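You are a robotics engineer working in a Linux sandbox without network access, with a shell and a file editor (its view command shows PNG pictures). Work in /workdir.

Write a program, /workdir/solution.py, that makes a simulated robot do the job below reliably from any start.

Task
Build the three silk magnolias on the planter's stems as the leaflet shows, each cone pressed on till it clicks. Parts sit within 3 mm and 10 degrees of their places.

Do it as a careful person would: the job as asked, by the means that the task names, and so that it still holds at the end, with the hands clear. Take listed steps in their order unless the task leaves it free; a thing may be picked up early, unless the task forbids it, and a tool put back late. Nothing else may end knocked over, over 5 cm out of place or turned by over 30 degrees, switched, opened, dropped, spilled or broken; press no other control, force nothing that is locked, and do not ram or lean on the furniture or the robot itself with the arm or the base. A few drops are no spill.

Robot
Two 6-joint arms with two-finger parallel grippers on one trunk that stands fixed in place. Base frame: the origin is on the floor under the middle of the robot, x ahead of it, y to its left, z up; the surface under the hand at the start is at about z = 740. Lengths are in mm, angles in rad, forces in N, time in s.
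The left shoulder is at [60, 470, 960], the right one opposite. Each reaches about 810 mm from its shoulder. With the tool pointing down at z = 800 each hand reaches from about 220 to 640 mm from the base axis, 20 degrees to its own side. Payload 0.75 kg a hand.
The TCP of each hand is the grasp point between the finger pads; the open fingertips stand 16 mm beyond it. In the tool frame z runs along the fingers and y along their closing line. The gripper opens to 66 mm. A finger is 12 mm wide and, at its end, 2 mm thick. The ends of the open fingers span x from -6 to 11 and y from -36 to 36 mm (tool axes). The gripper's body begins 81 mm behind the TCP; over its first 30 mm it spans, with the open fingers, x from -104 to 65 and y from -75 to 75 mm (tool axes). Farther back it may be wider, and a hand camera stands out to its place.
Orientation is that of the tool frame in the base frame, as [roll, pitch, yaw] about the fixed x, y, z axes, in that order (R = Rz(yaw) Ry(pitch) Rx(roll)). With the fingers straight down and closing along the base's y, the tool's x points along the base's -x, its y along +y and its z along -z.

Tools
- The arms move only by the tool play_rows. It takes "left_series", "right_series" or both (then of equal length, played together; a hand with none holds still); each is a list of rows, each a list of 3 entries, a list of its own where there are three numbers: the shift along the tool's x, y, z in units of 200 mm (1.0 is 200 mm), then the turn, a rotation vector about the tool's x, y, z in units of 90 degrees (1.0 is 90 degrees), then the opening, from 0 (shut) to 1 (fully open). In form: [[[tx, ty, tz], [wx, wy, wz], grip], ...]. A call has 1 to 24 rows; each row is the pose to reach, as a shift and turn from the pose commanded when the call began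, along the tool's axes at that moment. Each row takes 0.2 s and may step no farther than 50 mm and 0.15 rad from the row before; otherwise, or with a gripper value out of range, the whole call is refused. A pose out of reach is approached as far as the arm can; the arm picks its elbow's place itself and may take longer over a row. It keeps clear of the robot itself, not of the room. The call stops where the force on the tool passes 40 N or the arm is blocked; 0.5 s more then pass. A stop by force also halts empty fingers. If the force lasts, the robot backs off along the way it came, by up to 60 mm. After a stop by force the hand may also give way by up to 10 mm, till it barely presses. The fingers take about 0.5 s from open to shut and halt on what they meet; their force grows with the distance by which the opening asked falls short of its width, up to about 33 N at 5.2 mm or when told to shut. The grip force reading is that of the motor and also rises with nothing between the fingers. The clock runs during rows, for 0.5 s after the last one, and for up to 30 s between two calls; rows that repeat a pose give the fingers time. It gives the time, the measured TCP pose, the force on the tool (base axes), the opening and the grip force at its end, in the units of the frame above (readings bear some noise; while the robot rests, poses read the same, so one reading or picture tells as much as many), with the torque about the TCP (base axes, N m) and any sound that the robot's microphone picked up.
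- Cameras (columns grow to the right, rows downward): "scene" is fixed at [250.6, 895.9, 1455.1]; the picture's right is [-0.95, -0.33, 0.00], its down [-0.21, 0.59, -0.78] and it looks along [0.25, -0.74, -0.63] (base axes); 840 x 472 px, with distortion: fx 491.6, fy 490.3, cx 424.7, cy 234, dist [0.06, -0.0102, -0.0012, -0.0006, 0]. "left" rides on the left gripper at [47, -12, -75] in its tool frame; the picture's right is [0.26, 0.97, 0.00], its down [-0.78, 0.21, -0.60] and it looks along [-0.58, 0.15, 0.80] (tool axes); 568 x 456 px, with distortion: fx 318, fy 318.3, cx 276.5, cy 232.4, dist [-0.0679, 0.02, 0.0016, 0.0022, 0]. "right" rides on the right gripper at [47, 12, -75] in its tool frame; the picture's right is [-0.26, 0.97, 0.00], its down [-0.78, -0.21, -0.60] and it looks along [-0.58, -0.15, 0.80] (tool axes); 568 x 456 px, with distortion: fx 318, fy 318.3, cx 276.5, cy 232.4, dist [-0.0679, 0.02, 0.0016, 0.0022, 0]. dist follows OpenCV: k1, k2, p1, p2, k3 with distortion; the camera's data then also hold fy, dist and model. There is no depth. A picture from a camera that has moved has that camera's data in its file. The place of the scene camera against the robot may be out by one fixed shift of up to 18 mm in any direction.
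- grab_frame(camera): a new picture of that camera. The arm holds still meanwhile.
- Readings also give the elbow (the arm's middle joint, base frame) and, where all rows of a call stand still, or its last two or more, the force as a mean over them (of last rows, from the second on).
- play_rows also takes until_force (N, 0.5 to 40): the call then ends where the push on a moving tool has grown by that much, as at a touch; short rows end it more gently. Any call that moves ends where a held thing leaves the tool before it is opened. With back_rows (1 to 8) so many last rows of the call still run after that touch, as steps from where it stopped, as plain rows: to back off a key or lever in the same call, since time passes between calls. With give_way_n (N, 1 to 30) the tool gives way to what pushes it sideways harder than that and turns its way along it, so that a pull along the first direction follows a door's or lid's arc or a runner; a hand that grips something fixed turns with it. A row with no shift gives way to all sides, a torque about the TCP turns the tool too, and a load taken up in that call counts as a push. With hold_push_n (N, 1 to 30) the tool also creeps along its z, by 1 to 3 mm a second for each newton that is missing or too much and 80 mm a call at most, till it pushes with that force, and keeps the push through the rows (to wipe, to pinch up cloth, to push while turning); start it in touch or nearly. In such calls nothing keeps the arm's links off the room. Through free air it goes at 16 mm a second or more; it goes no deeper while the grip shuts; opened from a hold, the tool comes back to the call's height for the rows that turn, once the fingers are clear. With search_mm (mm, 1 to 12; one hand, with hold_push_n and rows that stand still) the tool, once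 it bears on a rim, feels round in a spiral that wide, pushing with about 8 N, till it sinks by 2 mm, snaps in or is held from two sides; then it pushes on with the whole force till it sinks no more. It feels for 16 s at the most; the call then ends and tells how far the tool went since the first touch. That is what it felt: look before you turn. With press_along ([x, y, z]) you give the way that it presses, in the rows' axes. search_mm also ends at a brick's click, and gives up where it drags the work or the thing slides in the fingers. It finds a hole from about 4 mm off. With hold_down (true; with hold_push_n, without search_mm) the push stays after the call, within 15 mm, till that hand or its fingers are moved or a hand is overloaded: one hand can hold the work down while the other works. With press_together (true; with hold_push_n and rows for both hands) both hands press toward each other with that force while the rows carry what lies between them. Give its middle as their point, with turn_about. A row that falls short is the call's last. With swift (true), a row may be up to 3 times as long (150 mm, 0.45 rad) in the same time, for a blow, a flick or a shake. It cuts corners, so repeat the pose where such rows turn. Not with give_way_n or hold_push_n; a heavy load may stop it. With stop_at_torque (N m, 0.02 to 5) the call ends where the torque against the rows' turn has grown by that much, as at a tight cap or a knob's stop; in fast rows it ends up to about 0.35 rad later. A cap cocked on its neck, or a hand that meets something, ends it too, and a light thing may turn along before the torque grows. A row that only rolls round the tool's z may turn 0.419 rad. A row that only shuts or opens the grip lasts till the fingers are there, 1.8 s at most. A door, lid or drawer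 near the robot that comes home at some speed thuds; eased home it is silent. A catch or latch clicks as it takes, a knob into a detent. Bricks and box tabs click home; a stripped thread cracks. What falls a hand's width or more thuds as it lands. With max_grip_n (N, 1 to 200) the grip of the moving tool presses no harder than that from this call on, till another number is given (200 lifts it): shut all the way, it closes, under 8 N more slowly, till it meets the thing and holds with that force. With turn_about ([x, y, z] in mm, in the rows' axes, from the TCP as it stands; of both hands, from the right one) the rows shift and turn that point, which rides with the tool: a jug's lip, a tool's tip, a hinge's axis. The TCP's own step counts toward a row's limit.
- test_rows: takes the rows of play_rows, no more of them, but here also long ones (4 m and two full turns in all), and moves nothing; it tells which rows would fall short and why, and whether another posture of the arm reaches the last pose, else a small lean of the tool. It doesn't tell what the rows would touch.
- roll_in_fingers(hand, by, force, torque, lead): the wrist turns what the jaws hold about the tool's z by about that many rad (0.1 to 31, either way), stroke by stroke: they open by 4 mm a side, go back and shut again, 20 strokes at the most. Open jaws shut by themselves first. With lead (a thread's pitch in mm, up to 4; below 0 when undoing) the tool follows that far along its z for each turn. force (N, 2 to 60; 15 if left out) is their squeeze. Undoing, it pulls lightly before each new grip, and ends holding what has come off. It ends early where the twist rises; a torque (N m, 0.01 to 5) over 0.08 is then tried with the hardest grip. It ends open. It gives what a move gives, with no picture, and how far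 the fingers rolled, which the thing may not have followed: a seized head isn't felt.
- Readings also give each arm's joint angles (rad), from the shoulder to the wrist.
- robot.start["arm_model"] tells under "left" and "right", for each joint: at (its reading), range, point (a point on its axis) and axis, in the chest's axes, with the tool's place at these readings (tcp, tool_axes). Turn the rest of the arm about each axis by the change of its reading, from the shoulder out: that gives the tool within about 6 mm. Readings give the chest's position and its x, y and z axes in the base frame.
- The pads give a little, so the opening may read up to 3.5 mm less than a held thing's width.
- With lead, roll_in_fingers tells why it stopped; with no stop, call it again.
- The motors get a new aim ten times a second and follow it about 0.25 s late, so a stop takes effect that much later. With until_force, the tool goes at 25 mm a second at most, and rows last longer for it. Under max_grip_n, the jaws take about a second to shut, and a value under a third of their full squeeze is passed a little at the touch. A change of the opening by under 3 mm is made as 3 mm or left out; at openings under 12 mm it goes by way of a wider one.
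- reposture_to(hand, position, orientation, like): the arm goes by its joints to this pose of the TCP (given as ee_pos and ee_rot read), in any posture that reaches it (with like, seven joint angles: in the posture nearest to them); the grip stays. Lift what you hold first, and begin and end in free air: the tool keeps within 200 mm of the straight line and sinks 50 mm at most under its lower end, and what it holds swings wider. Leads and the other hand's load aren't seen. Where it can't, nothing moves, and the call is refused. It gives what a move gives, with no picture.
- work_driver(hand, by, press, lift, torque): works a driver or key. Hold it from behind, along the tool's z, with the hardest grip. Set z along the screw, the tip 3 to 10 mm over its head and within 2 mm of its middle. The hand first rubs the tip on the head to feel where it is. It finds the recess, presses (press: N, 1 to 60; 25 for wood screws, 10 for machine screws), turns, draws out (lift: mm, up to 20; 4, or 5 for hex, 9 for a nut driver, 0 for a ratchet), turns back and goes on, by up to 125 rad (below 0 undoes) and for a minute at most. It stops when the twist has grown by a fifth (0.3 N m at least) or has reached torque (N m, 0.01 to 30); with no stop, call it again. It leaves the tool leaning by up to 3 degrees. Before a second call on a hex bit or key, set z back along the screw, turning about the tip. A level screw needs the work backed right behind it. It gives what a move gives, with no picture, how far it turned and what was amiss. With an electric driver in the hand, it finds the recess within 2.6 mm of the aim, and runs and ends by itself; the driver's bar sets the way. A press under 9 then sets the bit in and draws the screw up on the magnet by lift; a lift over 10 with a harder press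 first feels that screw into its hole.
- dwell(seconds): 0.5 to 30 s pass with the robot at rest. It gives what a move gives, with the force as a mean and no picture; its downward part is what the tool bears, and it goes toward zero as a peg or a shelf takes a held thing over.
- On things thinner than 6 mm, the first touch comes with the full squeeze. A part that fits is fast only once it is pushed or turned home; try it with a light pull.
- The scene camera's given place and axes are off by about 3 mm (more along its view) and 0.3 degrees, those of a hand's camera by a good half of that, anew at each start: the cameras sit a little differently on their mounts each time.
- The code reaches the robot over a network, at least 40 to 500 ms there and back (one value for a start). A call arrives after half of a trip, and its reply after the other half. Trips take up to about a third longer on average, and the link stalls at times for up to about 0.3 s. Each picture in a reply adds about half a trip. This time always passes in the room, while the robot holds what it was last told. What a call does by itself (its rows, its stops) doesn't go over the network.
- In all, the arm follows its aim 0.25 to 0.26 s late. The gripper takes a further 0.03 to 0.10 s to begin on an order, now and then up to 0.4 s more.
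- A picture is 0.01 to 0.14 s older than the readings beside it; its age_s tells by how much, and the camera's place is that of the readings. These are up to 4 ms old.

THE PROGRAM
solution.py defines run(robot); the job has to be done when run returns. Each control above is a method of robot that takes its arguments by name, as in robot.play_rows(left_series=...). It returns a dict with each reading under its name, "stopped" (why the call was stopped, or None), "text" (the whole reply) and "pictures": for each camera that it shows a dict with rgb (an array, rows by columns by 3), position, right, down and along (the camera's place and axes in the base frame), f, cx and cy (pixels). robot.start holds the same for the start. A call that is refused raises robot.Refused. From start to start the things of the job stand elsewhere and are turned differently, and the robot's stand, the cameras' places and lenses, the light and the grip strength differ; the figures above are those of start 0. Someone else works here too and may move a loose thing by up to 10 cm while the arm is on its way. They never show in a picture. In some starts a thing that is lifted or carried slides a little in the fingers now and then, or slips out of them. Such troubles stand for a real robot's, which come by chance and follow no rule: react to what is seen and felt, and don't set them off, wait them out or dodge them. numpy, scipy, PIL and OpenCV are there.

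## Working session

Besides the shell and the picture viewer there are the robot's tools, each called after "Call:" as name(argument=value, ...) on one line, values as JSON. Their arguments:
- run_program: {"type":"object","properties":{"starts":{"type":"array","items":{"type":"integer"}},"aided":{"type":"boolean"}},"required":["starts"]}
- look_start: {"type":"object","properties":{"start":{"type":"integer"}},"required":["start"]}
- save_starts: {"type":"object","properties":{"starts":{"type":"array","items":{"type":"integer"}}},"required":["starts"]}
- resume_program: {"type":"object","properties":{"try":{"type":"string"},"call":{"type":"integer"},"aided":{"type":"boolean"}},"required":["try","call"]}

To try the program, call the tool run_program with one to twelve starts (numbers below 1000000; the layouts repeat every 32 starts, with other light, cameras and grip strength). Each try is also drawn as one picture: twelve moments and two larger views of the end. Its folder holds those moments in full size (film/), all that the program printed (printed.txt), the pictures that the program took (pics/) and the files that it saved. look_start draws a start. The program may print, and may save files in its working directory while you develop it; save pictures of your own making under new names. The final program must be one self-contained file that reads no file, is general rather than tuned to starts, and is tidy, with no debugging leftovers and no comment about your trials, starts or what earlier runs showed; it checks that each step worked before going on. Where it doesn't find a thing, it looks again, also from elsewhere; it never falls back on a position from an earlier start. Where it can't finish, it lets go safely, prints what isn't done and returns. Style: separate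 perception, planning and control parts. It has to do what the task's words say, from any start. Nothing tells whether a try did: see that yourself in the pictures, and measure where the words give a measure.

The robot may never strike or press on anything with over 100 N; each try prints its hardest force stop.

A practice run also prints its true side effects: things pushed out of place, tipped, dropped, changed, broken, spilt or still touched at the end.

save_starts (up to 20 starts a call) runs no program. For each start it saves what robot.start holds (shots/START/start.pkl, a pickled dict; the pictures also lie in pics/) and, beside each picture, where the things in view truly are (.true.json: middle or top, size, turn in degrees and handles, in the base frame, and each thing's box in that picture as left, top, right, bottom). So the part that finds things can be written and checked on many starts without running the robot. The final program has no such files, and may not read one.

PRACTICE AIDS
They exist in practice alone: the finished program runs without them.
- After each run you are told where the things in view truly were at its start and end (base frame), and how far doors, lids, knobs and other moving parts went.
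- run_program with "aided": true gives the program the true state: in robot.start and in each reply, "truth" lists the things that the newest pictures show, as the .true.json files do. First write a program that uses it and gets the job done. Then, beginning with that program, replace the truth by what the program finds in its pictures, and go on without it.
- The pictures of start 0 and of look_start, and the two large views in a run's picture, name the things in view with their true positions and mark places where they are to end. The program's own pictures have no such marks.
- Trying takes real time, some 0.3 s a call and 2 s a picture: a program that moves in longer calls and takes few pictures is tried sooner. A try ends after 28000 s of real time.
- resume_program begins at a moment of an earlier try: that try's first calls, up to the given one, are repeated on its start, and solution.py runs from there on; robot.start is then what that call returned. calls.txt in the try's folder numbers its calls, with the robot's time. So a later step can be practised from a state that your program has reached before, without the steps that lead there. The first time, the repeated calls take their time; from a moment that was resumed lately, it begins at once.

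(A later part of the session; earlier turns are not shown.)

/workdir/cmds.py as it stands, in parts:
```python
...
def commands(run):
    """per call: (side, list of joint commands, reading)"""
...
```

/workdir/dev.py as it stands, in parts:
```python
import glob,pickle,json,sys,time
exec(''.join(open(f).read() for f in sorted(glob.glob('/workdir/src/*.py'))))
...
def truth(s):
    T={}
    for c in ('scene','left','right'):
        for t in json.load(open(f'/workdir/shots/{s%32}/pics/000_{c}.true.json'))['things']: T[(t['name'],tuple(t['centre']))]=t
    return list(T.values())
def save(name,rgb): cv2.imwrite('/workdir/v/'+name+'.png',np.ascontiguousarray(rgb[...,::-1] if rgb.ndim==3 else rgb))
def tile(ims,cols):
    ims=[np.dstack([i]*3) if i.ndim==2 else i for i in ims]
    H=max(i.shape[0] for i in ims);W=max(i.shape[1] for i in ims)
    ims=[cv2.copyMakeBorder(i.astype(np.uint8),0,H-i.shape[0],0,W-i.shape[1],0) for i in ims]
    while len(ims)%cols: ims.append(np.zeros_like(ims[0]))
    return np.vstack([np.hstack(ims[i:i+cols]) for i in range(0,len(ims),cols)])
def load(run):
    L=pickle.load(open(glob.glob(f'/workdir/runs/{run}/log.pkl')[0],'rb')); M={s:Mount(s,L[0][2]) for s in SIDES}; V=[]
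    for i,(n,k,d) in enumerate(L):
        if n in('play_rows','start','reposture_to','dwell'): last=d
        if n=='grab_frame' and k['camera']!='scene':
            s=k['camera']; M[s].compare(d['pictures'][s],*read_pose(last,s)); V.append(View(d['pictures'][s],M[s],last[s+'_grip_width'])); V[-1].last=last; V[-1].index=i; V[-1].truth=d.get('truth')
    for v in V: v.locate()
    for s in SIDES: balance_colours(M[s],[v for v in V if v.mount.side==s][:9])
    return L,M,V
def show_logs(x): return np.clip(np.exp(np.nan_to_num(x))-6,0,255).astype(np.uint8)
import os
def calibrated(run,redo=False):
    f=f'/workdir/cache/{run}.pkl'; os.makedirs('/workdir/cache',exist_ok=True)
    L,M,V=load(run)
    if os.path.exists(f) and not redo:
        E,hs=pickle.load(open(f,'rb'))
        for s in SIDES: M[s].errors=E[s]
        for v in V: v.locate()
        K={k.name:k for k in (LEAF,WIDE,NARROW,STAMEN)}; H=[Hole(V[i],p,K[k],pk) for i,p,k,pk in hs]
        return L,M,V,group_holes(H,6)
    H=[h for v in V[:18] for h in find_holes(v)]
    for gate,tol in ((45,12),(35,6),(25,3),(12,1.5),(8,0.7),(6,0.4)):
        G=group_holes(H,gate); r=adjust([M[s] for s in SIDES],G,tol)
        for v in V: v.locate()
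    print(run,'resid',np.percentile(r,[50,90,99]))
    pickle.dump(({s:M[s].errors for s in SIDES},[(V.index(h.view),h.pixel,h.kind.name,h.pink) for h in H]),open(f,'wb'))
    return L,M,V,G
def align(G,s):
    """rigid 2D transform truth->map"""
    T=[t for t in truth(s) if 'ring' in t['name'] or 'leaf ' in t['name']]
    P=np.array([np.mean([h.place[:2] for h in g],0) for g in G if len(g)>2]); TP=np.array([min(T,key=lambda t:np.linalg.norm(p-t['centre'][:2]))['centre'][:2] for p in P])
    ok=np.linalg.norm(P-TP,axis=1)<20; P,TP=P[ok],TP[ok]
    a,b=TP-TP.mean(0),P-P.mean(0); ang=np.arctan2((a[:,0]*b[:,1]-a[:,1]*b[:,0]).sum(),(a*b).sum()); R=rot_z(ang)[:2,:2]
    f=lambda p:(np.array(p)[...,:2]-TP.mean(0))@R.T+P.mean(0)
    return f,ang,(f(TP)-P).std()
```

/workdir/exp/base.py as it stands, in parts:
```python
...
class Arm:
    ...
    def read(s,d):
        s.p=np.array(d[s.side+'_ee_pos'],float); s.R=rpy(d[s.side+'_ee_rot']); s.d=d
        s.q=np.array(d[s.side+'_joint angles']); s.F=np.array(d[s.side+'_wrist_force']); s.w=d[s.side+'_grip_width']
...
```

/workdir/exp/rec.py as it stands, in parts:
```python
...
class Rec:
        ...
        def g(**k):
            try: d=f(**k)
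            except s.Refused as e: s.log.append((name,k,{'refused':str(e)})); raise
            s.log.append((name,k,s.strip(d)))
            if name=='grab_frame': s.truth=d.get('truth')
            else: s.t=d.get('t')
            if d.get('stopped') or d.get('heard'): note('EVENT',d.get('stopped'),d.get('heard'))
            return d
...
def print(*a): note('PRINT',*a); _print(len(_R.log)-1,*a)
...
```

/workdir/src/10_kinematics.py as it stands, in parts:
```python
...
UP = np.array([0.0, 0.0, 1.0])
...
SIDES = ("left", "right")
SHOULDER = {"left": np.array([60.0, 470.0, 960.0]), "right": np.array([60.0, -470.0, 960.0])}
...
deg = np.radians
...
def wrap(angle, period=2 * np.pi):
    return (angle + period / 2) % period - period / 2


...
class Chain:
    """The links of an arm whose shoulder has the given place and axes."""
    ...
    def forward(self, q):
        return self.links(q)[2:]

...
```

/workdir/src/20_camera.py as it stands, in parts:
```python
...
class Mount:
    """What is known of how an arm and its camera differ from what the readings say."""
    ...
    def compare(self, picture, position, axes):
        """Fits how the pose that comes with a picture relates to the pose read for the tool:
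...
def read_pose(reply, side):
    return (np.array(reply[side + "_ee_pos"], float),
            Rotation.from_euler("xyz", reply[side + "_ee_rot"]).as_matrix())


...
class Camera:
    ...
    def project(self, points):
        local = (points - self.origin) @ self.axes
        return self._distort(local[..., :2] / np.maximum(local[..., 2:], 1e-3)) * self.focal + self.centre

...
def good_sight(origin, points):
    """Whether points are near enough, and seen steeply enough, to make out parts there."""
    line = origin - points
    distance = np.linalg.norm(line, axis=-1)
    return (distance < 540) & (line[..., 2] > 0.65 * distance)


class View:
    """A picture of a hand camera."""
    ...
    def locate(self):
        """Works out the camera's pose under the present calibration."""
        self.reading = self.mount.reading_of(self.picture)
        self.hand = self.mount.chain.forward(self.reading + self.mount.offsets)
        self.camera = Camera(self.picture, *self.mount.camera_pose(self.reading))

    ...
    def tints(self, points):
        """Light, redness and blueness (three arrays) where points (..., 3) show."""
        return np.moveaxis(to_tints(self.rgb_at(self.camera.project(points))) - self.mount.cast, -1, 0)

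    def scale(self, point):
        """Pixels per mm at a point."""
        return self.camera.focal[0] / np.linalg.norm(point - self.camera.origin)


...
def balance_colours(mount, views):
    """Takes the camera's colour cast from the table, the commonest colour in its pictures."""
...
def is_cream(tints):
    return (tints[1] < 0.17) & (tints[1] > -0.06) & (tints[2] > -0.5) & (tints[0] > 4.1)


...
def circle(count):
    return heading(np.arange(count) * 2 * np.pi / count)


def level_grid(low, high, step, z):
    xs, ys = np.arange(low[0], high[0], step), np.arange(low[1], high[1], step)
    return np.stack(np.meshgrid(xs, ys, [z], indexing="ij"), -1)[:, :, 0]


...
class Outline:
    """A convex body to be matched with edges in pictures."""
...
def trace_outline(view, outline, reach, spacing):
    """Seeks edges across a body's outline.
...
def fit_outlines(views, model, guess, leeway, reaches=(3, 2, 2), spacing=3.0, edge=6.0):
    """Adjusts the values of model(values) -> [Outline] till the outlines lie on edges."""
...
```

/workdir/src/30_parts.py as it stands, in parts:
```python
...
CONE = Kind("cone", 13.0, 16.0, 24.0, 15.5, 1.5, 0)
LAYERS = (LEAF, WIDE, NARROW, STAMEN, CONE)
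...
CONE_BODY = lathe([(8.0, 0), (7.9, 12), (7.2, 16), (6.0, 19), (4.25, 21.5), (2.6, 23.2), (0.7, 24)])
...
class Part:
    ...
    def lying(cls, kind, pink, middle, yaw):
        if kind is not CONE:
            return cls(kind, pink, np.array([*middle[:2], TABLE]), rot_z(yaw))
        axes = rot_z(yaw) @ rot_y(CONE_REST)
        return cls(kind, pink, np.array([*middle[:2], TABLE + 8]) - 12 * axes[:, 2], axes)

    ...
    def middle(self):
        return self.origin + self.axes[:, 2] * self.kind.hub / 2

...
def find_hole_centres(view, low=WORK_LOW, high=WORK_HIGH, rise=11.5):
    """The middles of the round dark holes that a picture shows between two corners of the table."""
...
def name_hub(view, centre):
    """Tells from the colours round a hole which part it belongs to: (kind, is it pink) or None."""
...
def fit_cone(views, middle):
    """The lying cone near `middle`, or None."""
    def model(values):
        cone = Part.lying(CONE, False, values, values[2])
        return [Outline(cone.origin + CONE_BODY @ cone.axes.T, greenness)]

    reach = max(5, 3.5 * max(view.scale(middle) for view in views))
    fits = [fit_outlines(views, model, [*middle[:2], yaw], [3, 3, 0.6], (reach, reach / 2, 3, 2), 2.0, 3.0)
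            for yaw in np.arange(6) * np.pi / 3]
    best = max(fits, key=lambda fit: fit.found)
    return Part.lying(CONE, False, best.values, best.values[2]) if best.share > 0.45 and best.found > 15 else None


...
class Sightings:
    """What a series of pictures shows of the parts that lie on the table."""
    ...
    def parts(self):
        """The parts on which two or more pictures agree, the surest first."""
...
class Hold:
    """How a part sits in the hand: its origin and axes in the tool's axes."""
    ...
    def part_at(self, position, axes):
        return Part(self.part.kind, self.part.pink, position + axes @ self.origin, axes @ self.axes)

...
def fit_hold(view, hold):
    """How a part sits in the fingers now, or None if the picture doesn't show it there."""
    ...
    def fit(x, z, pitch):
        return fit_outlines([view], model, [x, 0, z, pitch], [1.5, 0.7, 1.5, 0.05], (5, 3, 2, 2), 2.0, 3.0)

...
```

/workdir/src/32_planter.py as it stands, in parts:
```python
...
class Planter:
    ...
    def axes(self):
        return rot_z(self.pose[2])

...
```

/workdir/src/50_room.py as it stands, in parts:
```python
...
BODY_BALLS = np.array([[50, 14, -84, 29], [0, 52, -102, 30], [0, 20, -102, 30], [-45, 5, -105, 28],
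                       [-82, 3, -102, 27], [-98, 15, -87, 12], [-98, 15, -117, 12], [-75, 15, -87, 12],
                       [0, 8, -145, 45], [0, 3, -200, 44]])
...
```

```bash
cd /workdir; cat > t_body.py <<'EOF'
from cmds import *
import re
ev=[];ok=[]
for run in ('015_start7','015_start21','015_start25','015_start1'):
    L,out=commands(run)
    for i in sorted(out):
        s,qs,rd,d=out[i]; C=Chain(SHOULDER[s])
        if not np.isfinite(qs).all(): continue
        half=BODY_BALLS; B=np.concatenate([half,half*[1,-1,1,1]])
        def back(q):
            p,a=C.forward(q); c=p+B[:,:3]@a.T; k=np.argmin(c[:,0]-B[:,3]+0.0*c[:,2]); return c[k].round(),B[k],(p+a@[-104,0,-81]).round(),(p+a@[-104,0,-111]).round()
        if 'out of reach' in d['text']:
            m=re.findall(r'row (\d+): the arm would meet the robot.s body([^)]*)',d['text'])
            if m: q=qs[int(m[0][0])-1]; print('HIT',s[0],*back(q),m[0][1],'prev',back(qs[max(int(m[0][0])-2,0)])[2])
        else:
            b=back(qs[-1])
            if b[2][0]<215 and b[2][2]<900: ok.append((s[0],*b))
seen=[]
for o in sorted(ok,key=lambda o:o[3][0]):
    if all(np.linalg.norm(o[3]-x)>12 for x in seen): seen.append(o[3]); print('ok',*o)
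EOF
export OMP_NUM_THREADS=1 OPENBLAS_NUM_THREADS=1; python3 t_body.py 2>&1 | grep -v Warn | head -60
```

```text
HIT l [132. -44. 855.] [ -98  -15 -117   12] [147. -56. 821.] [135. -59. 848.] ; short by 5.0 mm and 0.0 rad prev [147. -56. 831.]
HIT l [125.   6. 846.] [ -98  -15 -117   12] [135. -11. 812.] [123. -10. 839.] ; short by 10.0 mm and 0.0 rad prev [135. -11. 820.]
HIT l [125.  25. 854.] [ -98   15 -117   12] [138.  35. 818.] [126.  40. 845.] ; short by 6.0 mm and 0.0 rad prev [139.  34. 829.]
HIT l [143.  72. 852.] [ -98   15 -117   12] [159.  77. 817.] [149.  86. 843.] ; short by 5.0 mm and 0.0 rad prev [159.  76. 827.]
HIT r [183. -42. 844.] [ -98   15 -117   12] [199. -38. 808.] [192. -29. 836.] ; short by 5.0 mm and 0.0 rad prev [199. -38. 812.]
HIT l [175.  53. 850.] [ -98  -15 -117   12] [191.  42. 816.] [179.  38. 843.] ; short by 8.0 mm and 0.0 rad prev [193.  43. 826.]
HIT l [166. 102. 850.] [ -98  -15 -117   12] [178.  86. 816.] [165.  86. 843.] ; short by 6.0 mm and 0.0 rad prev [178.  86. 828.]
HIT r [154.  43. 854.] [ -98  -15 -117   12] [172.  40. 819.] [161.  30. 845.] ; short by 7.0 mm and 0.0 rad prev [172.  41. 830.]
HIT r [131.  91. 846.] [ -98  -15 -117   12] [147.  82. 811.] [134.  76. 837.] ; short by 12.0 mm and 0.0 rad prev [147.  83. 822.]
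HIT r [166.  12. 850.] [ -98  -15 -117   12] [187.   7. 817.] [172.  -2. 841.] ; short by 6.0 mm and 0.0 rad prev [187.   7. 817.]
HIT r [215.  18. 953.] [   0   -3 -200   44] [205.   9. 796.] [197.  -7. 820.] ; short by 13.0 mm and 0.0 rad prev [206.   9. 806.]
HIT r [153.  43. 852.] [ -98  -15 -117   12] [172.  41. 817.] [161.  31. 843.] ; short by 4.0 mm and 0.0 rad prev [172.  41. 827.]
HIT r [131.  91. 845.] [ -98  -15 -117   12] [147.  82. 811.] [133.  76. 837.] ; short by 12.0 mm and 0.0 rad prev [147.  83. 822.]
HIT r [167.  12. 850.] [ -98  -15 -117   12] [187.   7. 816.] [173.  -2. 841.] ; short by 8.0 mm and 0.0 rad prev [187.   7. 816.]
HIT r [215.  20. 936.] [   0   -3 -200   44] [206.  11. 778.] [197.  -5. 802.] ; short by 4.0 mm and 0.0 rad prev [207.  12. 782.]
HIT l [118. 103. 856.] [ -98   15 -117   12] [132. 116. 821.] [117. 118. 847.] ; short by 4.0 mm and 0.0 rad prev [132. 116. 821.]
HIT r [153. -19. 852.] [ -98  -15 -117   12] [164. -28. 816.] [159. -33. 845.] ; short by 5.0 mm and 0.0 rad prev [165. -27. 818.]
HIT l [145. -28. 852.] [ -98  -15 -117   12] [158. -39. 816.] [151. -43. 845.] ; short by 6.0 mm and 0.0 rad prev [158. -39. 820.]
HIT r [151. -19. 855.] [ -98  -15 -117   12] [162. -28. 818.] [157. -33. 847.] ; short by 5.0 mm and 0.0 rad prev [163. -27. 822.]
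HIT l [144. -32. 851.] [ -98  -15 -117   12] [157. -44. 816.] [150. -47. 845.] ; short by 4.0 mm and 0.0 rad prev [157. -44. 817.]
HIT l [186.   8. 842.] [ -98   15 -117   12] [204.  14. 807.] [191.  22. 833.] ; short by 7.0 mm and 0.0 rad prev [204.  14. 818.]
ok l [119. 104. 867.] [ -98   15 -117   12] [133. 117. 832.] [117. 119. 858.]
ok l [120.  97. 880.] [ -98   15 -117   12] [134. 110. 845.] [119. 112. 870.]
ok l [125.   5. 896.] [ -98  -15 -117   12] [135. -12. 862.] [123. -11. 889.]
ok l [127.  25. 895.] [ -98   15 -117   12] [141.  34. 859.] [128.  39. 886.]
ok l [132. -43. 885.] [ -98  -15 -117   12] [147. -55. 851.] [135. -58. 878.]
ok r [131.  93. 880.] [ -98  -15 -117   12] [147.  84. 845.] [134.  78. 871.]
ok l [132. -48. 904.] [ -98  -15 -117   12] [148. -61. 870.] [136. -64. 897.]
ok r [133.  98. 896.] [ -98  -15 -117   12] [150.  91. 861.] [136.  84. 886.]
ok l [144. -27. 903.] [ -98  -15 -117   12] [156. -38. 867.] [149. -42. 896.]
ok l [145. -32. 921.] [ -98  -15 -117   12] [158. -44. 886.] [150. -47. 915.]
ok l [146. -27. 862.] [ -98  -15 -117   12] [159. -38. 826.] [152. -42. 855.]
ok l [144.  71. 892.] [ -98   15 -117   12] [160.  75. 857.] [150.  84. 883.]
ok r [151. -20. 906.] [ -98  -15 -117   12] [162. -28. 870.] [156. -34. 899.]
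ok r [154. -12. 921.] [ -98  -15 -117   12] [165. -18. 884.] [159. -26. 913.]
ok r [152.  46. 878.] [ -98  -15 -117   12] [171.  43. 844.] [160.  33. 869.]
ok r [153.  51. 890.] [ -98  -15 -117   12] [172.  50. 855.] [161.  38. 880.]
ok l [169. 101. 890.] [ -98  -15 -117   12] [181.  85. 857.] [168.  86. 883.]
ok r [167.  12. 872.] [ -98  -15 -117   12] [188.   8. 839.] [173.  -1. 863.]
ok r [185. -63. 916.] [ -98  -15 -117   12] [193. -74. 879.] [189. -78. 908.]
ok l [178.  51. 884.] [ -98  -15 -117   12] [195.  40. 850.] [182.  36. 877.]
ok l [178.  50. 896.] [ -98  -15 -117   12] [195.  39. 863.] [182.  35. 890.]
ok r [188. -68. 861.] [ -98  -15 -117   12] [196. -80. 824.] [192. -83. 853.]
ok r [182. -42. 886.] [ -98   15 -117   12] [198. -39. 850.] [190. -30. 877.]
ok r [189. -67. 874.] [ -98  -15 -117   12] [198. -78. 838.] [194. -82. 867.]
ok r [191. -63. 932.] [ -98  -15 -117   12] [200. -73. 894.] [196. -78. 924.]
ok r [187. -35. 900.] [ -98   15 -117   12] [204. -30. 864.] [196. -22. 892.]
ok r [216.  21. 946.] [   0   -3 -200   44] [206.  13. 788.] [198.  -3. 812.]
ok l [188.   5. 877.] [ -98   15 -117   12] [206.  11. 842.] [193.  19. 868.]
ok l [188.   3. 889.] [ -98   15 -117   12] [207.   7. 855.] [193.  16. 880.]
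ok r [218.  20. 987.] [   0   -3 -200   44] [208.  11. 830.] [200.  -5. 854.]
ok r [192.   9. 845.] [ -98  -15 -117   12] [209.   6. 810.] [200.  -4. 837.]
ok r [194.  13. 906.] [ -98  -15 -117   12] [211.  11. 870.] [202.   1. 897.]
ok l [201. -17. 869.] [   0  -52 -102   30] [ 212. -121.  812.] [ 206. -130.  840.]
ok l [202. -21. 929.] [   0  -52 -102   30] [ 212. -126.  876.] [ 206. -135.  904.]
ok l [203. -19. 914.] [   0  -52 -102   30] [ 214. -122.  858.] [ 208. -132.  886.]
ok r [218.  23. 997.] [   0   -3 -200   44] [214.  22. 839.] [205.   5. 862.]
```

```bash
cd /workdir; python3 - <<'EOF'
s=open('dev.py').read()
a=s.index('def load(run):'); b=s.index('def show_logs')
s=s[:a]+'''def picture(run,L,i):
    s=L[i][1]['camera']; p=dict(L[i][2]['pictures'][s])
    if 'rgb' not in p: p['rgb']=cv2.imread(glob.glob(f'/workdir/runs/{run}/pics/*{i+1:03d}_{s}.png')[0])[...,::-1].copy()
    return p
def load(run,which=None):
    """log, mounts, {index: View} (the survey and the given indices)"""
    L=pickle.load(open(glob.glob(f'/workdir/runs/{run}/log.pkl')[0],'rb')); M={s:Mount(s,L[0][2]) for s in SIDES}; V={}; n_=0
    for i,(n,k,d) in enumerate(L):
        if n in('play_rows','start','reposture_to','dwell') and 'refused' not in d: last=d
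        if n=='grab_frame' and k['camera']!='scene':
            s=k['camera']; M[s].compare(d['pictures'][s],*read_pose(last,s)); n_+=1
            if n_<=18 or which is None or i in which:
                v=V[i]=View(picture(run,L,i),M[s],last[s+'_grip_width']); v.last=last; v.index=i; v.truth=d.get('truth')
    for s in SIDES: balance_colours(M[s],[v for v in V.values() if v.mount.side==s][:9])
    if os.path.exists(f'/workdir/runs/{run}/state.pkl'):
        S=pickle.load(open(f'/workdir/runs/{run}/state.pkl','rb'))[0]
        if S:
            for s in SIDES: M[s].errors=S[min(S)]['errors'][s]
    for v in V.values(): v.locate()
    return L,M,V
def state(run): return pickle.load(open(f'/workdir/runs/{run}/state.pkl','rb'))
KINDS={k.name:k for k in LAYERS}
def crop(v,p,r=60,z=3):
    c=v.camera.project(np.array(p,float)); M_=np.array([[z,0,z*(r-c[0])],[0,z,z*(r-c[1])]],float)
    return cv2.warpAffine(np.asarray(v.picture['rgb']),M_,(2*r*z,2*r*z),flags=cv2.INTER_CUBIC)
'''+s[b:]
s=s.replace("import glob,pickle","import os,glob,pickle")
a=s.index('def calibrated'); b=s.index('def align')
s=s[:a]+s[b:]
open('dev.py','w').write(s)
EOF
cat > t1.py <<'EOF'
from dev import *
L,M,V=load('015_start7',list(range(43,67))+[713])
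print([(t['name'],t['centre']) for t in truth(7) if 'narrow' in t['name']])
S=state('015_start7')[0]; print([(n,p,o.round()) for n,p,o,a in S[min(S)]['loose'] if 'narrow' in n])
for t in truth(7):
    if 'narrow' in t['name']:
        c=np.array([*t['centre'][:2],752.0])-[6,0,0]
        if min(np.linalg.norm(o[:2]-c[:2]) for n,p,o,a in S[min(S)]['loose'])>20:
            ims=[]
            for i,v in V.items():
                px=v.camera.project(c)
                if (px>10).all() and (px<[558,446]).all() and good_sight(v.camera.origin,c):
                    hc=find_hole_centres(v,c-20,c+20); print(i,v.camera.origin.round(),[(h.round(),name_hub(v,h)) for h in hc]); ims.append(crop(v,c,50,2))
ims.append(crop(V[713],[466,-161,748],100,1))
save('a',tile(ims,5))
EOF
export OMP_NUM_THREADS=1 OPENBLAS_NUM_THREADS=1; python3 t1.py
```

```text
Traceback (most recent call last):
  File "/workdir/t1.py", line 2, in <module>
    L,M,V=load('015_start7',list(range(43,67))+[713])
          ~~~~^^^^^^^^^^^^^^^^^^^^^^^^^^^^^^^^^^^^^^^
  File "/workdir/dev.py", line 29, in load
    v=V[i]=View(picture(run,L,i),M[s],last[s+'_grip_width']); v.last=last; v.index=i; v.truth=d.get('truth')
                ~~~~~~~^^^^^^^^^
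  File "/workdir/dev.py", line 19, in picture
    if 'rgb' not in p: p['rgb']=cv2.imread(glob.glob(f'/workdir/runs/{run}/pics/*{i+1:03d}_{s}.png')[0])[...,::-1].copy()
                                           ~~~~~~~~~~~~~~~~~~~~~~~~~~~~~~~~~~~~~~~~~~~~~~~~~~~~~~~~~^^^
IndexError: list index out of range
```

View /workdir/v/a.png

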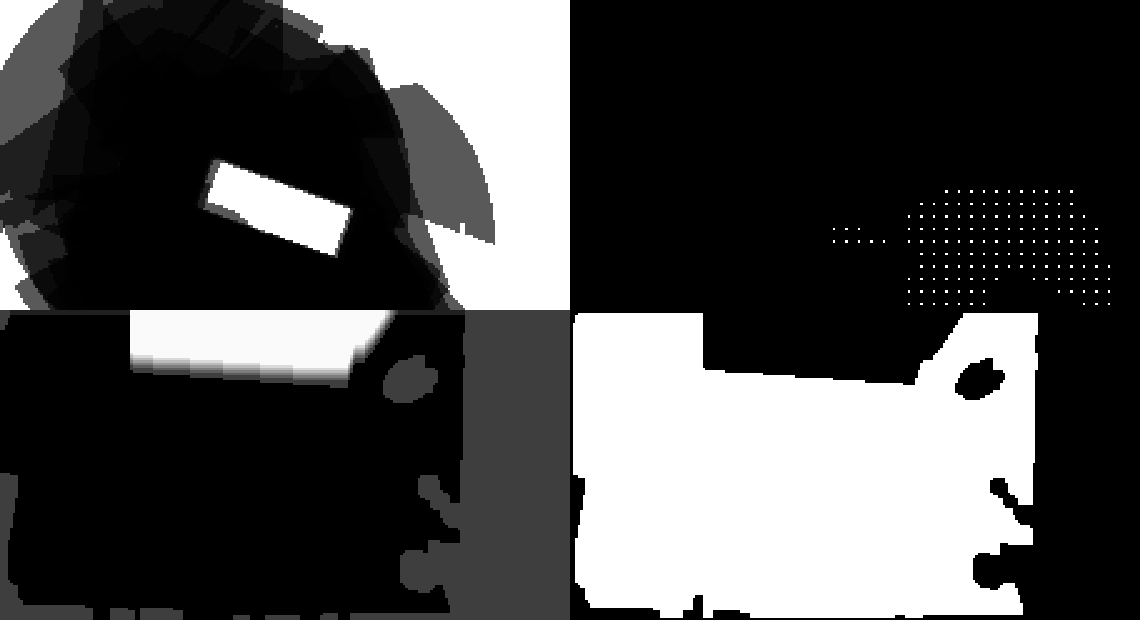

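```bash
cd /workdir; ls runs/015_start7/pics | grep png | tr '\n' ' ' | cut -c1-700; echo; ls runs/015_start7/pics | grep -c png; python3 -c "
import pickle
L=pickle.load(open('runs/015_start7/log.pkl','rb')); g=[i for i,l in enumerate(L) if l[0]=='grab_frame']; print(len(g),g[:40])"; du -sh runs; df -h /workdir | tail -1
```

```text
000_left.png 000_right.png 000_scene.png 007_left.png 010_left.png 012_left.png 014_left.png 017_left.png 019_left.png 022_left.png 024_left.png 027_left.png 031_right.png 033_right.png 036_right.png 038_right.png 040_right.png 043_right.png 045_right.png 048_right.png 050_right.png 055_left.png 057_left.png 060_left.png 064_right.png 068_left.png 071_left.png 075_right.png 077_right.png 081_left.png 084_left.png 088_right.png 096_right.png 106_right.png 112_right.png 115_right.png 122_right.png 131_right.png 133_right.png 138_left.png 147_left.png 151_left.png 154_left.png 161_left.png 168_left.png 171_left.png 175_right.png 182_right.png 185_right.png 191_right.png 194_right.png 196_right.

168
165 [6, 8, 10, 12, 14, 16, 18, 20, 22, 25, 27, 29, 31, 33, 35, 37, 39, 41, 44, 46, 48, 51, 54, 56, 59, 61, 64, 66, 69, 76, 84, 90, 92, 99, 107, 109, 113, 121, 124, 127]
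1.2G	runs
/dev/vda        252G  2.8G   79G   4% /
```

```bash
cd /workdir; python3 - <<'EOF'
s=open('dev.py').read()
s=s.replace("""cv2.imread(glob.glob(f'/workdir/runs/{run}/pics/*{i+1:03d}_{s}.png')[0])""","""cv2.imread(sorted(glob.glob(f'/workdir/runs/{run}/pics/*.png'),key=lambda f:int(os.path.basename(f).split('_')[0]))[3+sum(l[0]=='grab_frame' for l in L[:i])])""")
open('dev.py','w').write(s)
EOF
export OMP_NUM_THREADS=1 OPENBLAS_NUM_THREADS=1; python3 t1.py; sed -n 1,14p runs/015_start7/calls.txt; wc -l runs/015_start7/calls.txt
```

```text
[('narrow petal ring', [461.0, -341.0, 756.0]), ('narrow petal ring', [336.0, -129.0, 756.0]), ('narrow petal ring', [305.0, 94.0, 756.0])]
[('narrow petal ring', True, array([ 333., -129.,  740.])), ('narrow petal ring', False, array([300.,  95., 740.]))]
8 [ 372.   30. 1108.] [(array([ 458., -341.,  752.]), None)]
25 [ 403. -380. 1111.] [(array([ 458., -340.,  752.]), None)]
29 [ 438. -210. 1112.] [(array([ 458., -341.,  752.]), None)]
31 [ 567. -333. 1117.] []
33 [ 497. -263. 1147.] [(array([ 458., -341.,  752.]), None)]
39 [ 536. -266. 1105.] [(array([ 458., -341.,  752.]), None)]
41 [ 485.  -44. 1102.] [(array([ 458., -341.,  752.]), None)]
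51 [ 623. -304. 1079.] [(array([ 458., -341.,  752.]), None)]
59 [ 298. -246. 1076.] []
61 [ 541. -339. 1075.] [(array([ 458., -341.,  752.]), None)]
1 0.9 s reposture_to
2 3.3 s play_rows
3 4.2 s reposture_to
4 6.2 s play_rows
5 8.9 s play_rows
6 9.0 s grab_frame
7 11.7 s play_rows
8 11.8 s grab_frame
9 14.0 s play_rows
10 14.1 s grab_frame
11 16.6 s play_rows
12 16.8 s grab_frame
13 18.7 s play_rows
14 18.8 s grab_frame
780 runs/015_start7/calls.txt
```

View /workdir/v/a.png

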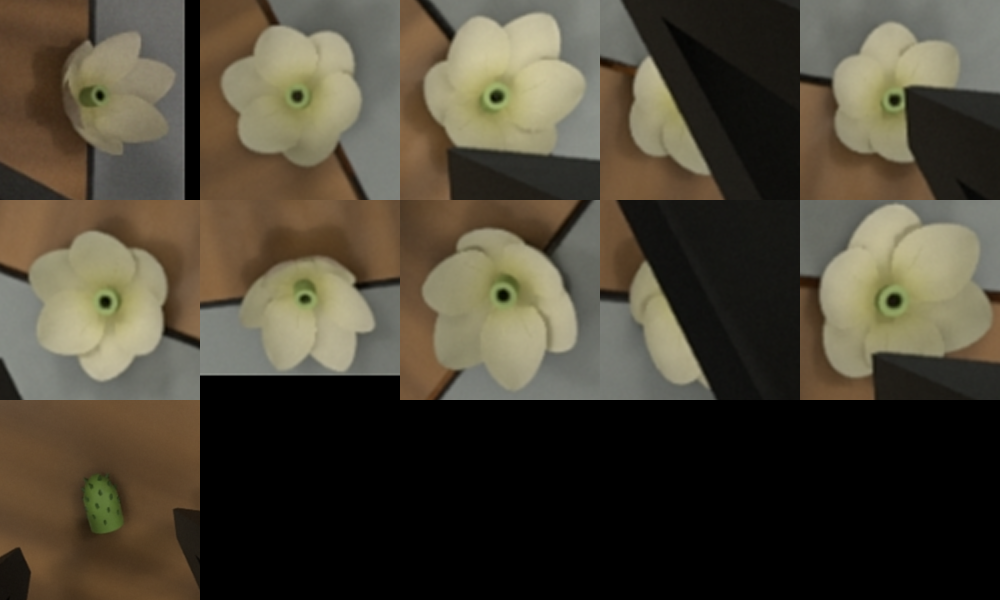

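```bash
cd /workdir; cat > t2.py <<'EOF'
from dev import *
for run in ('015_start7','015_start21','015_start25','015_start1'):
    L,M,V=load(run,[]); S=state(run)[0]; loose=S[min(S)]['loose']
    for s in SIDES:
        cr=[];gr=[]
        for v in V.values():
            if v.mount.side!=s: continue
            for n,p,o,a in loose:
                if 'petal' in n and not p and good_sight(v.camera.origin,o):
                    t=v.tints(o+circle(48)*(40 if 'wide' in n else 26)+UP*(14 if 'wide' in n else 18)).T; cr.append(t[np.isfinite(t[:,0])])
            g=level_grid((400,-480),(700,-420),20.,740.).reshape(-1,3); t=v.tints(g).T; gr.append(t[np.isfinite(t[:,0])])
        cr=np.concatenate(cr); gr=np.concatenate(gr)
        print(run,s,'cream',np.percentile(cr,[5,50,95,99],axis=0).T.round(2).tolist(),'grey',np.percentile(gr,[5,50,95],axis=0).T.round(2).tolist() if len(gr) else '')
L,M,V=load('015_start7',[713]); v=V[713]; middle=np.array([466,-161,748.])
def model(values):
    cone = Part.lying(CONE, False, values, values[2]); return [Outline(cone.origin + CONE_BODY @ cone.axes.T, greenness)]
for yaw in np.arange(6)*np.pi/3:
    f=fit_outlines([v], model, [*middle[:2], yaw], [3, 3, 0.6], (7,3.5, 3, 2), 2.0, 3.0); print(f)
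print(v.scale(middle))
f=fit_outlines([v], model, [*middle[:2], 0], [3, 3, 0.6], (7,3.5, 3, 2), 2.0, 3.0)
b,n,o,st=trace_outline(v,model(f.values)[0],2,2.0); print(o.round(1),st.round(0))
EOF
export OMP_NUM_THREADS=1 OPENBLAS_NUM_THREADS=1; python3 t2.py
```

```text
015_start7 left cream [[4.77, 5.01, 5.21, 5.24], [0.03, 0.04, 0.06, 0.06], [-0.27, -0.2, -0.17, -0.16]] grey [[4.62, 4.73, 4.81], [-0.03, -0.02, -0.01], [-0.04, -0.03, -0.02]]
015_start7 right cream [[4.8, 5.06, 5.29, 5.3], [0.04, 0.05, 0.06, 0.07], [-0.32, -0.24, -0.2, -0.19]] grey [[4.73, 4.85, 4.98], [-0.02, -0.01, -0.0], [-0.05, -0.04, -0.03]]
015_start21 left cream [[4.88, 5.11, 5.3, 5.37], [0.04, 0.05, 0.06, 0.07], [-0.26, -0.2, -0.18, -0.18]] grey [[5.03, 5.08, 5.18], [-0.02, -0.01, -0.0], [-0.06, -0.06, -0.05]]
015_start21 right cream [[4.77, 5.09, 5.23, 5.29], [0.04, 0.04, 0.05, 0.06], [-0.3, -0.23, -0.2, -0.19]] grey [[4.88, 4.95, 5.08], [-0.02, -0.01, -0.01], [-0.04, -0.03, -0.03]]
015_start25 left cream [[5.1, 5.38, 5.49, 5.52], [0.02, 0.03, 0.05, 0.05], [-0.24, -0.17, -0.14, -0.13]] grey [[5.13, 5.21, 5.28], [-0.02, -0.02, -0.01], [-0.02, -0.02, -0.01]]
015_start25 right cream [[4.76, 5.18, 5.39, 5.41], [0.03, 0.04, 0.06, 0.06], [-0.29, -0.22, -0.18, -0.17]] grey [[4.83, 5.04, 5.18], [-0.02, -0.01, -0.01], [-0.04, -0.03, -0.03]]
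015_start1 left cream [[5.01, 5.19, 5.32, 5.34], [0.03, 0.03, 0.04, 0.05], [-0.21, -0.17, -0.15, -0.15]] grey [[4.55, 5.07, 5.22], [-0.01, 0.04, 0.55], [-0.34, -0.02, 0.17]]
015_start1 right cream [[4.67, 5.15, 5.27, 5.29], [0.04, 0.05, 0.06, 0.07], [-0.31, -0.23, -0.2, -0.2]] grey [[4.43, 4.84, 5.05], [-0.01, 0.04, 0.59], [-0.38, -0.05, 0.17]]
Fit(values=array([ 466.76, -159.85,    0.12]), found=np.int64(11), tried=np.int64(79))
Fit(values=array([ 467.45, -158.88,    0.89]), found=np.int64(22), tried=np.int64(79))
Fit(values=array([ 465.39, -163.32,    1.98]), found=np.int64(4), tried=np.int64(80))
Fit(values=array([ 466.7 , -160.68,    3.31]), found=np.int64(23), tried=np.int64(80))
Fit(values=array([ 466.67, -160.42,    3.88]), found=np.int64(33), tried=np.int64(80))
Fit(values=array([ 466.73, -161.6 ,    5.01]), found=np.int64(7), tried=np.int64(79))
2.147231596614274
[ 1.7  0.2  0.   2.   0.2  2.   1.6 -2.2 -2.2 -0.7  0.1  1.1  1.7  1.2  1.8  1.8  2.2 -1.8 -1.8 -2.2  0.2  0.2 -0.7 -2.1  0.1  0.2  2.2  0.6  2.2  0.4  2.2  1.2  2.2  1.7  1.1  0.6  0.4 -0.4 -0.2
 -0.7 -0.4 -0.   0.1  0.8  1.2  1.8  2.2  2.2  2.2  2.2  2.2  2.2  2.2  2.2  2.2  0.8  0.8  0.1 -1.2 -1.2 -2.2 -2.2 -2.2 -2.2 -2.2 -2.2  1.5 -1.8 -2.2 -2.2 -2.2 -1.5 -1.4 -0.5 -2.2  1.7  1.8 -0.6
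  1.6 -1.4] [0. 0. 0. 0. 0. 0. 0. 0. 0. 6. 7. 6. 5. 0. 0. 0. 0. 0. 0. 0. 0. 0. 0. 1. 1. 0. 0. 0. 0. 0. 0. 0. 0. 5. 5. 6. 5. 5. 5. 6. 6. 6. 6. 0. 0. 0. 0. 6. 0. 0. 0. 0. 0. 0. 0. 0. 0. 6. 5. 0. 0. 0. 0. 0. 0. 0.
 0. 0. 0. 0. 0. 0. 0. 0. 0. 0. 0. 0. 0. 0.]
```

```bash
cd /workdir; python3 - <<'EOF'
import re
s=open('src/20_camera.py').read()
s=s.replace("return (tints[1] < 0.17) & (tints[1] > -0.06) & (tints[2] > -0.5) & (tints[0] > 4.1)","return (abs(tints[1] - 0.055) < 0.115) & (tints[2] > -0.5) & (tints[2] < -0.085) & (tints[0] > 4.1)")
open('src/20_camera.py','w').write(s)
s=open('src/30_parts.py').read()
s=s.replace("""    fits = [fit_outlines(views, model, [*middle[:2], yaw], [3, 3, 0.6], (reach, reach / 2, 3, 2), 2.0, 3.0)
            for yaw in np.arange(6) * np.pi / 3]
    best = max(fits, key=lambda fit: fit.found)
""","""    fits = [fit_outlines(views, model, [*middle[:2], yaw], [3, 3, 0.6], (reach, reach, reach / 2, 3), 2.0, 3.0)
            for yaw in np.arange(4) * np.pi / 4]
    best = max(fits, key=lambda fit: fit.found)
    fits = [fit_outlines(views, model, best.values + [0, 0, flip], [3, 3, 0.6], (reach, reach / 2, 3, 2), 2.0, 3.0)
            for flip in (0.0, np.pi)]
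    best = max(fits, key=lambda fit: fit.found)
""")
open('src/30_parts.py','w').write(s)
EOF
cat > t3.py <<'EOF'
from dev import *
import re
_fo=fit_outlines; FL=[]
def fit_outlines(*a,**k):
    r=_fo(*a,**k); FL.append(r); return r
import dev; dev.fit_outlines=fit_outlines
for run in ('015_start7','015_start21','015_start25','015_start1'):
    N=open(f'runs/{run}/notes.txt').read().split('\n'); idx=[]; cone=None
    for l in N:
        if 'MOVE' in l: cone=re.search(r'MOVE cone \[([^\]]*)\]',l)
        if 'refind' in l and cone: idx.append((int(l.split()[0]),np.array(cone.group(1).split(),float)))
    L,M,V=load(run,[i for i,_ in idx])
    for i,p in idx:
        c=fit_cone([V[i]],np.r_[p+[1.5,-1.5],748.]); t=min([t for t in V[i].truth if 'cone' in t['name']],key=lambda t:np.linalg.norm(t['centre'][:2]-p))
        print(run,i,c and ((t['centre']-c.middle).round(),round(np.degrees(wrap(deg(t['yaw'])-c.yaw)))),[round(f.share,2) for f in FL[-6:]])
    sg=Sightings([v for v in V.values()][:18]); P=sg.parts(); print(Counter(str(p) for p in P).values())
    for c in P:
        if c.kind is CONE:
            t=min([t for t in truth(int(run[9:])) if 'cone' in t['name']],key=lambda t:np.linalg.norm(t['centre']-c.middle)); print('   survey',(t['centre']-c.middle).round(),round(np.degrees(wrap(deg(t['yaw'])-c.yaw))))
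EOF
export OMP_NUM_THREADS=1 OPENBLAS_NUM_THREADS=1; python3 t3.py
```

```text
015_start7 69 (array([ 6., -0.,  0.]), 3) [np.float64(0.36), np.float64(0.27), np.float64(0.08), np.float64(0.2), np.float64(0.31), np.float64(0.52)]
015_start7 686 (array([ 4., -0.,  0.]), -3) [np.float64(0.09), np.float64(0.18), np.float64(0.22), np.float64(0.12), np.float64(0.31), np.float64(0.55)]
015_start7 713 (array([ 4., -2.,  0.]), -1) [np.float64(0.3), np.float64(0.4), np.float64(0.11), np.float64(0.12), np.float64(0.33), np.float64(0.51)]
015_start7 738 (array([ 4., -1., -1.]), -86) [np.float64(0.58), np.float64(0.24), np.float64(0.14), np.float64(0.16), np.float64(0.51), np.float64(0.39)]
015_start7 754 (array([ 5., -2., -1.]), -84) [np.float64(0.38), np.float64(0.18), np.float64(0.11), np.float64(0.09), np.float64(0.37), np.float64(0.63)]
dict_values([3, 3, 1, 3, 2, 2, 1])
   survey [ 6. -0.  0.] 0
   survey [ 4. -0.  0.] -2
   survey [ 5. -1.  0.] -2
015_start21 44 (array([-1.,  1.,  0.]), 1) [np.float64(0.37), np.float64(0.1), np.float64(0.18), np.float64(0.35), np.float64(0.67), np.float64(0.31)]
015_start21 664 (array([-1.,  0.,  0.]), 0) [np.float64(0.34), np.float64(0.09), np.float64(0.25), np.float64(0.21), np.float64(0.57), np.float64(0.18)]
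015_start21 684 (array([-0., -0., -1.]), -84) [np.float64(0.16), np.float64(0.1), np.float64(0.14), np.float64(0.2), np.float64(0.61), np.float64(0.16)]
015_start21 749 None [np.float64(0.03), np.float64(0.0), np.float64(0.01), np.float64(0.01), np.float64(0.03), np.float64(0.02)]
015_start21 757 (array([-0., -0., -1.]), -89) [np.float64(0.37), np.float64(0.24), np.float64(0.09), np.float64(0.3), np.float64(0.44), np.float64(0.66)]
015_start21 850 None [np.float64(0.43), np.float64(0.28), np.float64(0.08), np.float64(0.13), np.float64(0.45), np.float64(0.18)]
015_start21 939 (array([-1.,  1., -1.]), -90) [np.float64(0.73), np.float64(0.16), np.float64(0.06), np.float64(0.31), np.float64(0.69), np.float64(0.29)]
015_start21 1030 (array([-1.,  1., -1.]), -92) [np.float64(0.73), np.float64(0.15), np.float64(0.08), np.float64(0.35), np.float64(0.65), np.float64(0.29)]
015_start21 1119 (array([-1.,  1., -1.]), -90) [np.float64(0.74), np.float64(0.16), np.float64(0.09), np.float64(0.2), np.float64(0.62), np.float64(0.2)]
015_start21 1158 None [np.float64(0.2), np.float64(0.12), np.float64(0.27), np.float64(0.38), np.float64(0.34), np.float64(0.17)]
015_start21 1166 (array([-2.,  0., -1.]), -91) [np.float64(0.69), np.float64(0.17), np.float64(0.08), np.float64(0.29), np.float64(0.62), np.float64(0.29)]
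015_start21 1217 (array([-3., -1.,  0.]), 0) [np.float64(0.68), np.float64(0.55), np.float64(0.16), np.float64(0.11), np.float64(0.59), np.float64(0.19)]
015_start21 1241 (array([ 1., -0., -1.]), 84) [np.float64(0.8), np.float64(0.2), np.float64(0.12), np.float64(0.19), np.float64(0.72), np.float64(0.34)]
015_start21 1259 (array([ 1.,  1., -1.]), 81) [np.float64(0.58), np.float64(0.52), np.float64(0.08), np.float64(0.18), np.float64(0.61), np.float64(0.24)]
015_start21 1303 (array([-1., -0., -1.]), 90) [np.float64(0.38), np.float64(0.16), np.float64(0.15), np.float64(0.22), np.float64(0.61), np.float64(0.16)]
015_start21 1309 (array([-1., -0., -1.]), 90) [np.float64(0.69), np.float64(0.32), np.float64(0.12), np.float64(0.23), np.float64(0.62), np.float64(0.34)]
015_start21 1319 (array([-1., -1., -1.]), 87) [np.float64(0.77), np.float64(0.26), np.float64(0.13), np.float64(0.14), np.float64(0.73), np.float64(0.33)]
015_start21 1329 (array([-1.,  1., -1.]), 90) [np.float64(0.75), np.float64(0.2), np.float64(0.14), np.float64(0.26), np.float64(0.75), np.float64(0.37)]
015_start21 1339 (array([-1., -1., -1.]), 88) [np.float64(0.72), np.float64(0.17), np.float64(0.14), np.float64(0.22), np.float64(0.66), np.float64(0.21)]
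015_start21 1359 (array([-1., -1., -1.]), 91) [np.float64(0.29), np.float64(0.3), np.float64(0.11), np.float64(0.2), np.float64(0.38), np.float64(0.67)]
dict_values([3, 3, 1, 3, 1, 2, 2])
   survey [-0.  1.  0.] 1
   survey [-1.  1.  0.] 1
   survey [-2. -1.  0.] 1
015_start25 1091 (array([3., 1., 0.]), -1) [np.float64(0.09), np.float64(0.13), np.float64(0.69), np.float64(0.7), np.float64(0.63), np.float64(0.38)]
015_start25 1125 (array([4., 2., 0.]), 1) [np.float64(0.69), np.float64(0.73), np.float64(0.23), np.float64(0.12), np.float64(0.66), np.float64(0.32)]
015_start25 1143 (array([ 3.,  1., -1.]), -84) [np.float64(0.79), np.float64(0.27), np.float64(0.23), np.float64(0.26), np.float64(0.74), np.float64(0.29)]
015_start25 1169 (array([4., 1., 0.]), 0) [np.float64(0.45), np.float64(0.34), np.float64(0.26), np.float64(0.12), np.float64(0.32), np.float64(0.74)]
015_start25 1175 (array([4., 2., 0.]), -1) [np.float64(0.41), np.float64(0.41), np.float64(0.24), np.float64(0.09), np.float64(0.39), np.float64(0.58)]
015_start25 1181 (array([4., 2., 0.]), 0) [np.float64(0.39), np.float64(0.28), np.float64(0.27), np.float64(0.11), np.float64(0.34), np.float64(0.73)]
015_start25 1187 (array([4., 2., 0.]), 0) [np.float64(0.39), np.float64(0.38), np.float64(0.23), np.float64(0.12), np.float64(0.38), np.float64(0.7)]
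dict_values([3, 3, 3, 1, 2, 1, 2])
   survey [4. 2. 0.] 0
   survey [4. 2. 0.] 2
   survey [4. 1. 0.] 0
dict_values([3, 3, 3, 2, 1, 1, 2])
   survey [-1. -1.  0.] 0
   survey [-2. -2.  0.] 0
   survey [-2. -1.  0.] -1
```

```bash
cd /workdir; grep -n -E "PRINT|EVENT|SHIFT|CRASH|shifted" runs/015_start25/notes.txt | cut -c1-130 | head -50; echo; sed -n '/MOVE cone/,$p' runs/015_start21/notes.txt | sed -n '/^724 /,$p' | cut -c1-140 | grep -v -E "^\s|refind" | head -60
```

```text
75:243 370 PRINT the narrow petal ring isn't where it was
118:366 552 PRINT the right arm was stopped: out of reach
121:370 557 PRINT the right arm was stopped: out of reach
124:374 562 PRINT the right arm was stopped: out of reach
127:377 567 PRINT the right arm was stopped: out of reach
130:381 572 PRINT the right arm was stopped: out of reach
133:385 578 PRINT the right arm was stopped: out of reach
136:389 584 PRINT the right arm was stopped: out of reach
142:409 614 PRINT a pin doesn't show through the hole
172:509 757 PRINT the stamen ring won't go onto the pin
204:617 906 PRINT the stamen ring won't go onto the pin
234:716 1046 PRINT the stamen ring won't go onto the pin
244:747 1112 EVENT stopped in row 18 (right hand): the held thing left the tool; the commanded pose is now the measured one thud
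245:747 1112 PRINT the right arm was stopped: stopped in row 18 (right hand): the held thing left the tool; the commanded pose is 
250:762 1143 PRINT the fingers missed the stamen ring
251:764 1150 SHIFT left [465.16  26.51   2.43] [484.31  42.58   2.43]
252:771 1161 PRINT the fingers missed the middle pin
258:784 1192 SHIFT left [465.03  26.54   2.43] [484.19  42.61   2.43]
259:792 1211 PRINT the fingers missed the middle pin
265:805 1242 SHIFT left [464.93  26.61   2.43] [484.08  42.68   2.43]
266:813 1261 PRINT the fingers missed the middle pin
272:826 1292 SHIFT left [464.99  26.56   2.43] [484.14  42.63   2.43]
273:834 1311 PRINT the fingers missed the middle pin
281:852 1356 PRINT the right arm was stopped: out of reach
284:857 1369 PRINT the left arm was stopped: out of reach
307:948 1502 PRINT a pin doesn't show through the hole
337:1038 1634 PRINT the stamen ring won't go onto the pin
366:1120 1770 EVENT None snap
383:1163 1842 EVENT None snap
388:1171 1862 PRINT the right arm was stopped: out of reach
391:1177 1877 PRINT the left arm was stopped: out of reach
394:1183 1892 PRINT the right arm was stopped: out of reach
397:1189 1907 PRINT the left arm was stopped: out of reach
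398:1191 1914 PRINT Not done: stem 2 still lacks: cone

724 1097   hold (array([-0. ,  0.1, -0.1]), '-0.2') w 13.7 TRUE d[-6.  3.  9.] yaw167 tilt11
727 1100   sink [-1.2  1.  -4. ]
728 1102   sink [-1.1  0.7 -6.8]
728 1102   entered [-1.1  0.7 -6.8] pinerr [ 0.17 -0.15  0.  ]
729 1103   push -4.0 [379.  -10.5 920.4] [0.2, 2.6, 3.3]
730 1104   push -8.0 [379.  -10.9 919.4] [0.0, -1.9, 7.6]
731 1106   push -12.0 [378.9 -10.8 919.4] [2.1, 5.5, 10.6]
732 1107   push -16.0 [379.  -10.7 919.3] [-1.7, -4.5, 13.1]
733 1108   push -20.0 [378.8 -10.6 919. ] [-1.5, -1.5, 16.8]
734 1109   push -24.0 [371.6  -7.8 908.5] [-4.2, -6.9, 13.6]
735 1110   push -28.0 [371.2  -7.7 907.7] [-1.7, -0.2, 14.8]
736 1111   push -32.0 [369.8  -6.3 905.5] [-2.6, 0.5, 18.1]
737 1113   push 0.0 [371.7  -7.4 908.1] [-0.5, 1.0, -4.8]
737 1113 PRINT the cone didn't click
743 1126   lower [-1.2  3.9 -2. ]
745 1129 MOVE cone [ 484. -156.] right [  0. -40.] -> -1 3.2
747 1135   pinS [-0.2 -0.1]
749 1140 PRINT the cone isn't where it was
751 1146 look right [ 472. -189. 1082.] missing [('cone', False, 1)]
753 1151 look right [ 543. -163. 1080.] missing [('cone', False, 1)]
753 1151 MOVE cone [ 463. -152.] right [  0. -45.] -> -1 5.0
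755 1154   pinS [-0.   0.1]
765 1169   hold (array([ 0. ,  0. , -0.1]), '-0.0') w 13.7 TRUE d[-0. -0. -1.] yaw-88 tilt92
768 1176   hold (array([0. , 0.2, 0.2]), '0.1') w 13.7 TRUE d[ 1.  1. -1.] yaw104 tilt2
773 1183   sink [-0.1  0.4 -3.5]
774 1184   sink [-0.2  0.3 -3.9]
776 1186   hold (array([-0.1,  0. ,  0.3]), '0.8') w 13.7 TRUE d[ 1.  1. -0.] yaw76 tilt2
783 1194   sink [2.  0.9 2.6]
784 1195   sink [2.  0.6 2.7]
786 1197   hold (array([-2.1, -0.4,  5.1]), '-6.3') w 13.7 TRUE d[-2.  1.  5.] yaw-109 tilt2
793 1205   sink [0.9 2.1 0.1]
794 1207   sink [ 0.6  1.4 -0.9]
796 1208   hold (array([ 0. , -0. ,  0.1]), '0.6') w 13.7 TRUE d[-2.  2.  4.] yaw91 tilt6
803 1216   sink [-1.   1.9  3.3]
804 1218   sink [-1.2  1.7  2.7]
806 1219   hold (array([ 1.2,  0.2, -2.9]), '2.8') w 13.7 TRUE d[-1.  1.  1.] yaw69 tilt5
813 1227   sink [-1.1 -1.  -1.8]
814 1229   sink [-1.  -0.9 -2.7]
816 1230   hold (array([-1.1, -0.2,  2.9]), '-2.1') w 13.7 TRUE d[-2.  1.  5.] yaw-112 tilt2
823 1238   sink [ 0.4 -1.4  1.3]
824 1240   sink [ 0.8 -1.3  1.7]
826 1241   hold (array([ 1.1,  0.2, -2.8]), '2.5') w 13.7 TRUE d[-0.  0.  1.] yaw67 tilt4
826 1241 PRINT the cone won't go onto the pin
832 1254   lower [-0.5  3.5 -1.2]
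837 1263 look left [ 299.  199. 1126.] missing []
840 1270 look right [ 401. -114. 1082.] missing []
843 1276 look left [ 401.  275. 1083.] missing []
846 1283 look right [ 454.  -55. 1082.] missing []
846 1283 planter 4 [461.    87.28   0.96] 252 0.94 [([462.0, 88.0, 847.0], -126.0, 0)]
846 1283 MOVE cone [ 469. -172.] right [  0. -40.] -> -1 3.0
848 1287   pinS [ 0.  -0.1]
858 1302   hold (array([-0.6,  0. , -0.2]), '-0.5') w 13.7 TRUE d[-3.  0.  1.] yaw-90 tilt91
861 1308   hold (array([-0.4,  0.1,  0.9]), '-0.4') w 13.7 TRUE d[-0.  1.  2.] yaw-96 tilt1
868 1317   sink [-0.   0.   1.3]
869 1319   sink [-0.  -0.1  1.1]
871 1320   hold (array([ 0.1, -0.2,  0. ]), '-0.1') w 13.7 TRUE d[-1.  1.  2.] yaw151 tilt1
878 1328   sink [ 2.   1.1 -0.4]
879 1329   sink [ 1.8  0.5 -0.7]
881 1331   hold (array([ 0., -0., -0.]), '-0.1') w 13.7 TRUE d[-0.  1.  2.] yaw127 tilt2
888 1338   sink [0.7 2.7 3.4]
```

```bash
cd /workdir; cat > t4.py <<'EOF'
from dev import *
ims=[]
def overlay(v,part,p,r,z,col=(255,0,0),im=None):
    im=crop(v,p,r,z) if im is None else im; c=v.camera.project(np.array(p,float))
    px=(v.camera.project(part.origin+CONE_BODY@part.axes.T)-c+r)*z
    cv2.polylines(im,[cv2.convexHull(px.astype(np.int32))],True,col,1); return im
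for run,idx in (('015_start7',[76,694,696,764]),('015_start21',[672,692,695,704,765,768,786,861])):
    L,M,V=load(run,idx); H=state(run)[1]
    for i in idx:
        n,p,o,a=H[i]; h=Hold(Part(CONE,False,o,a),o,a); v=V[i]; part=h.part_at(*v.hand)
        im=overlay(v,part,part.middle,70,2); f=fit_hold(v,h)
        if f: overlay(v,f.part_at(*v.hand),part.middle,70,2,(0,0,255),im)
        cv2.putText(im,str(i),(3,15),0,0.5,(255,255,255)); ims.append(im)
save('a',tile(ims,4))
EOF
export OMP_NUM_THREADS=1 OPENBLAS_NUM_THREADS=1; python3 t4.py
```

```text
(no output)
```

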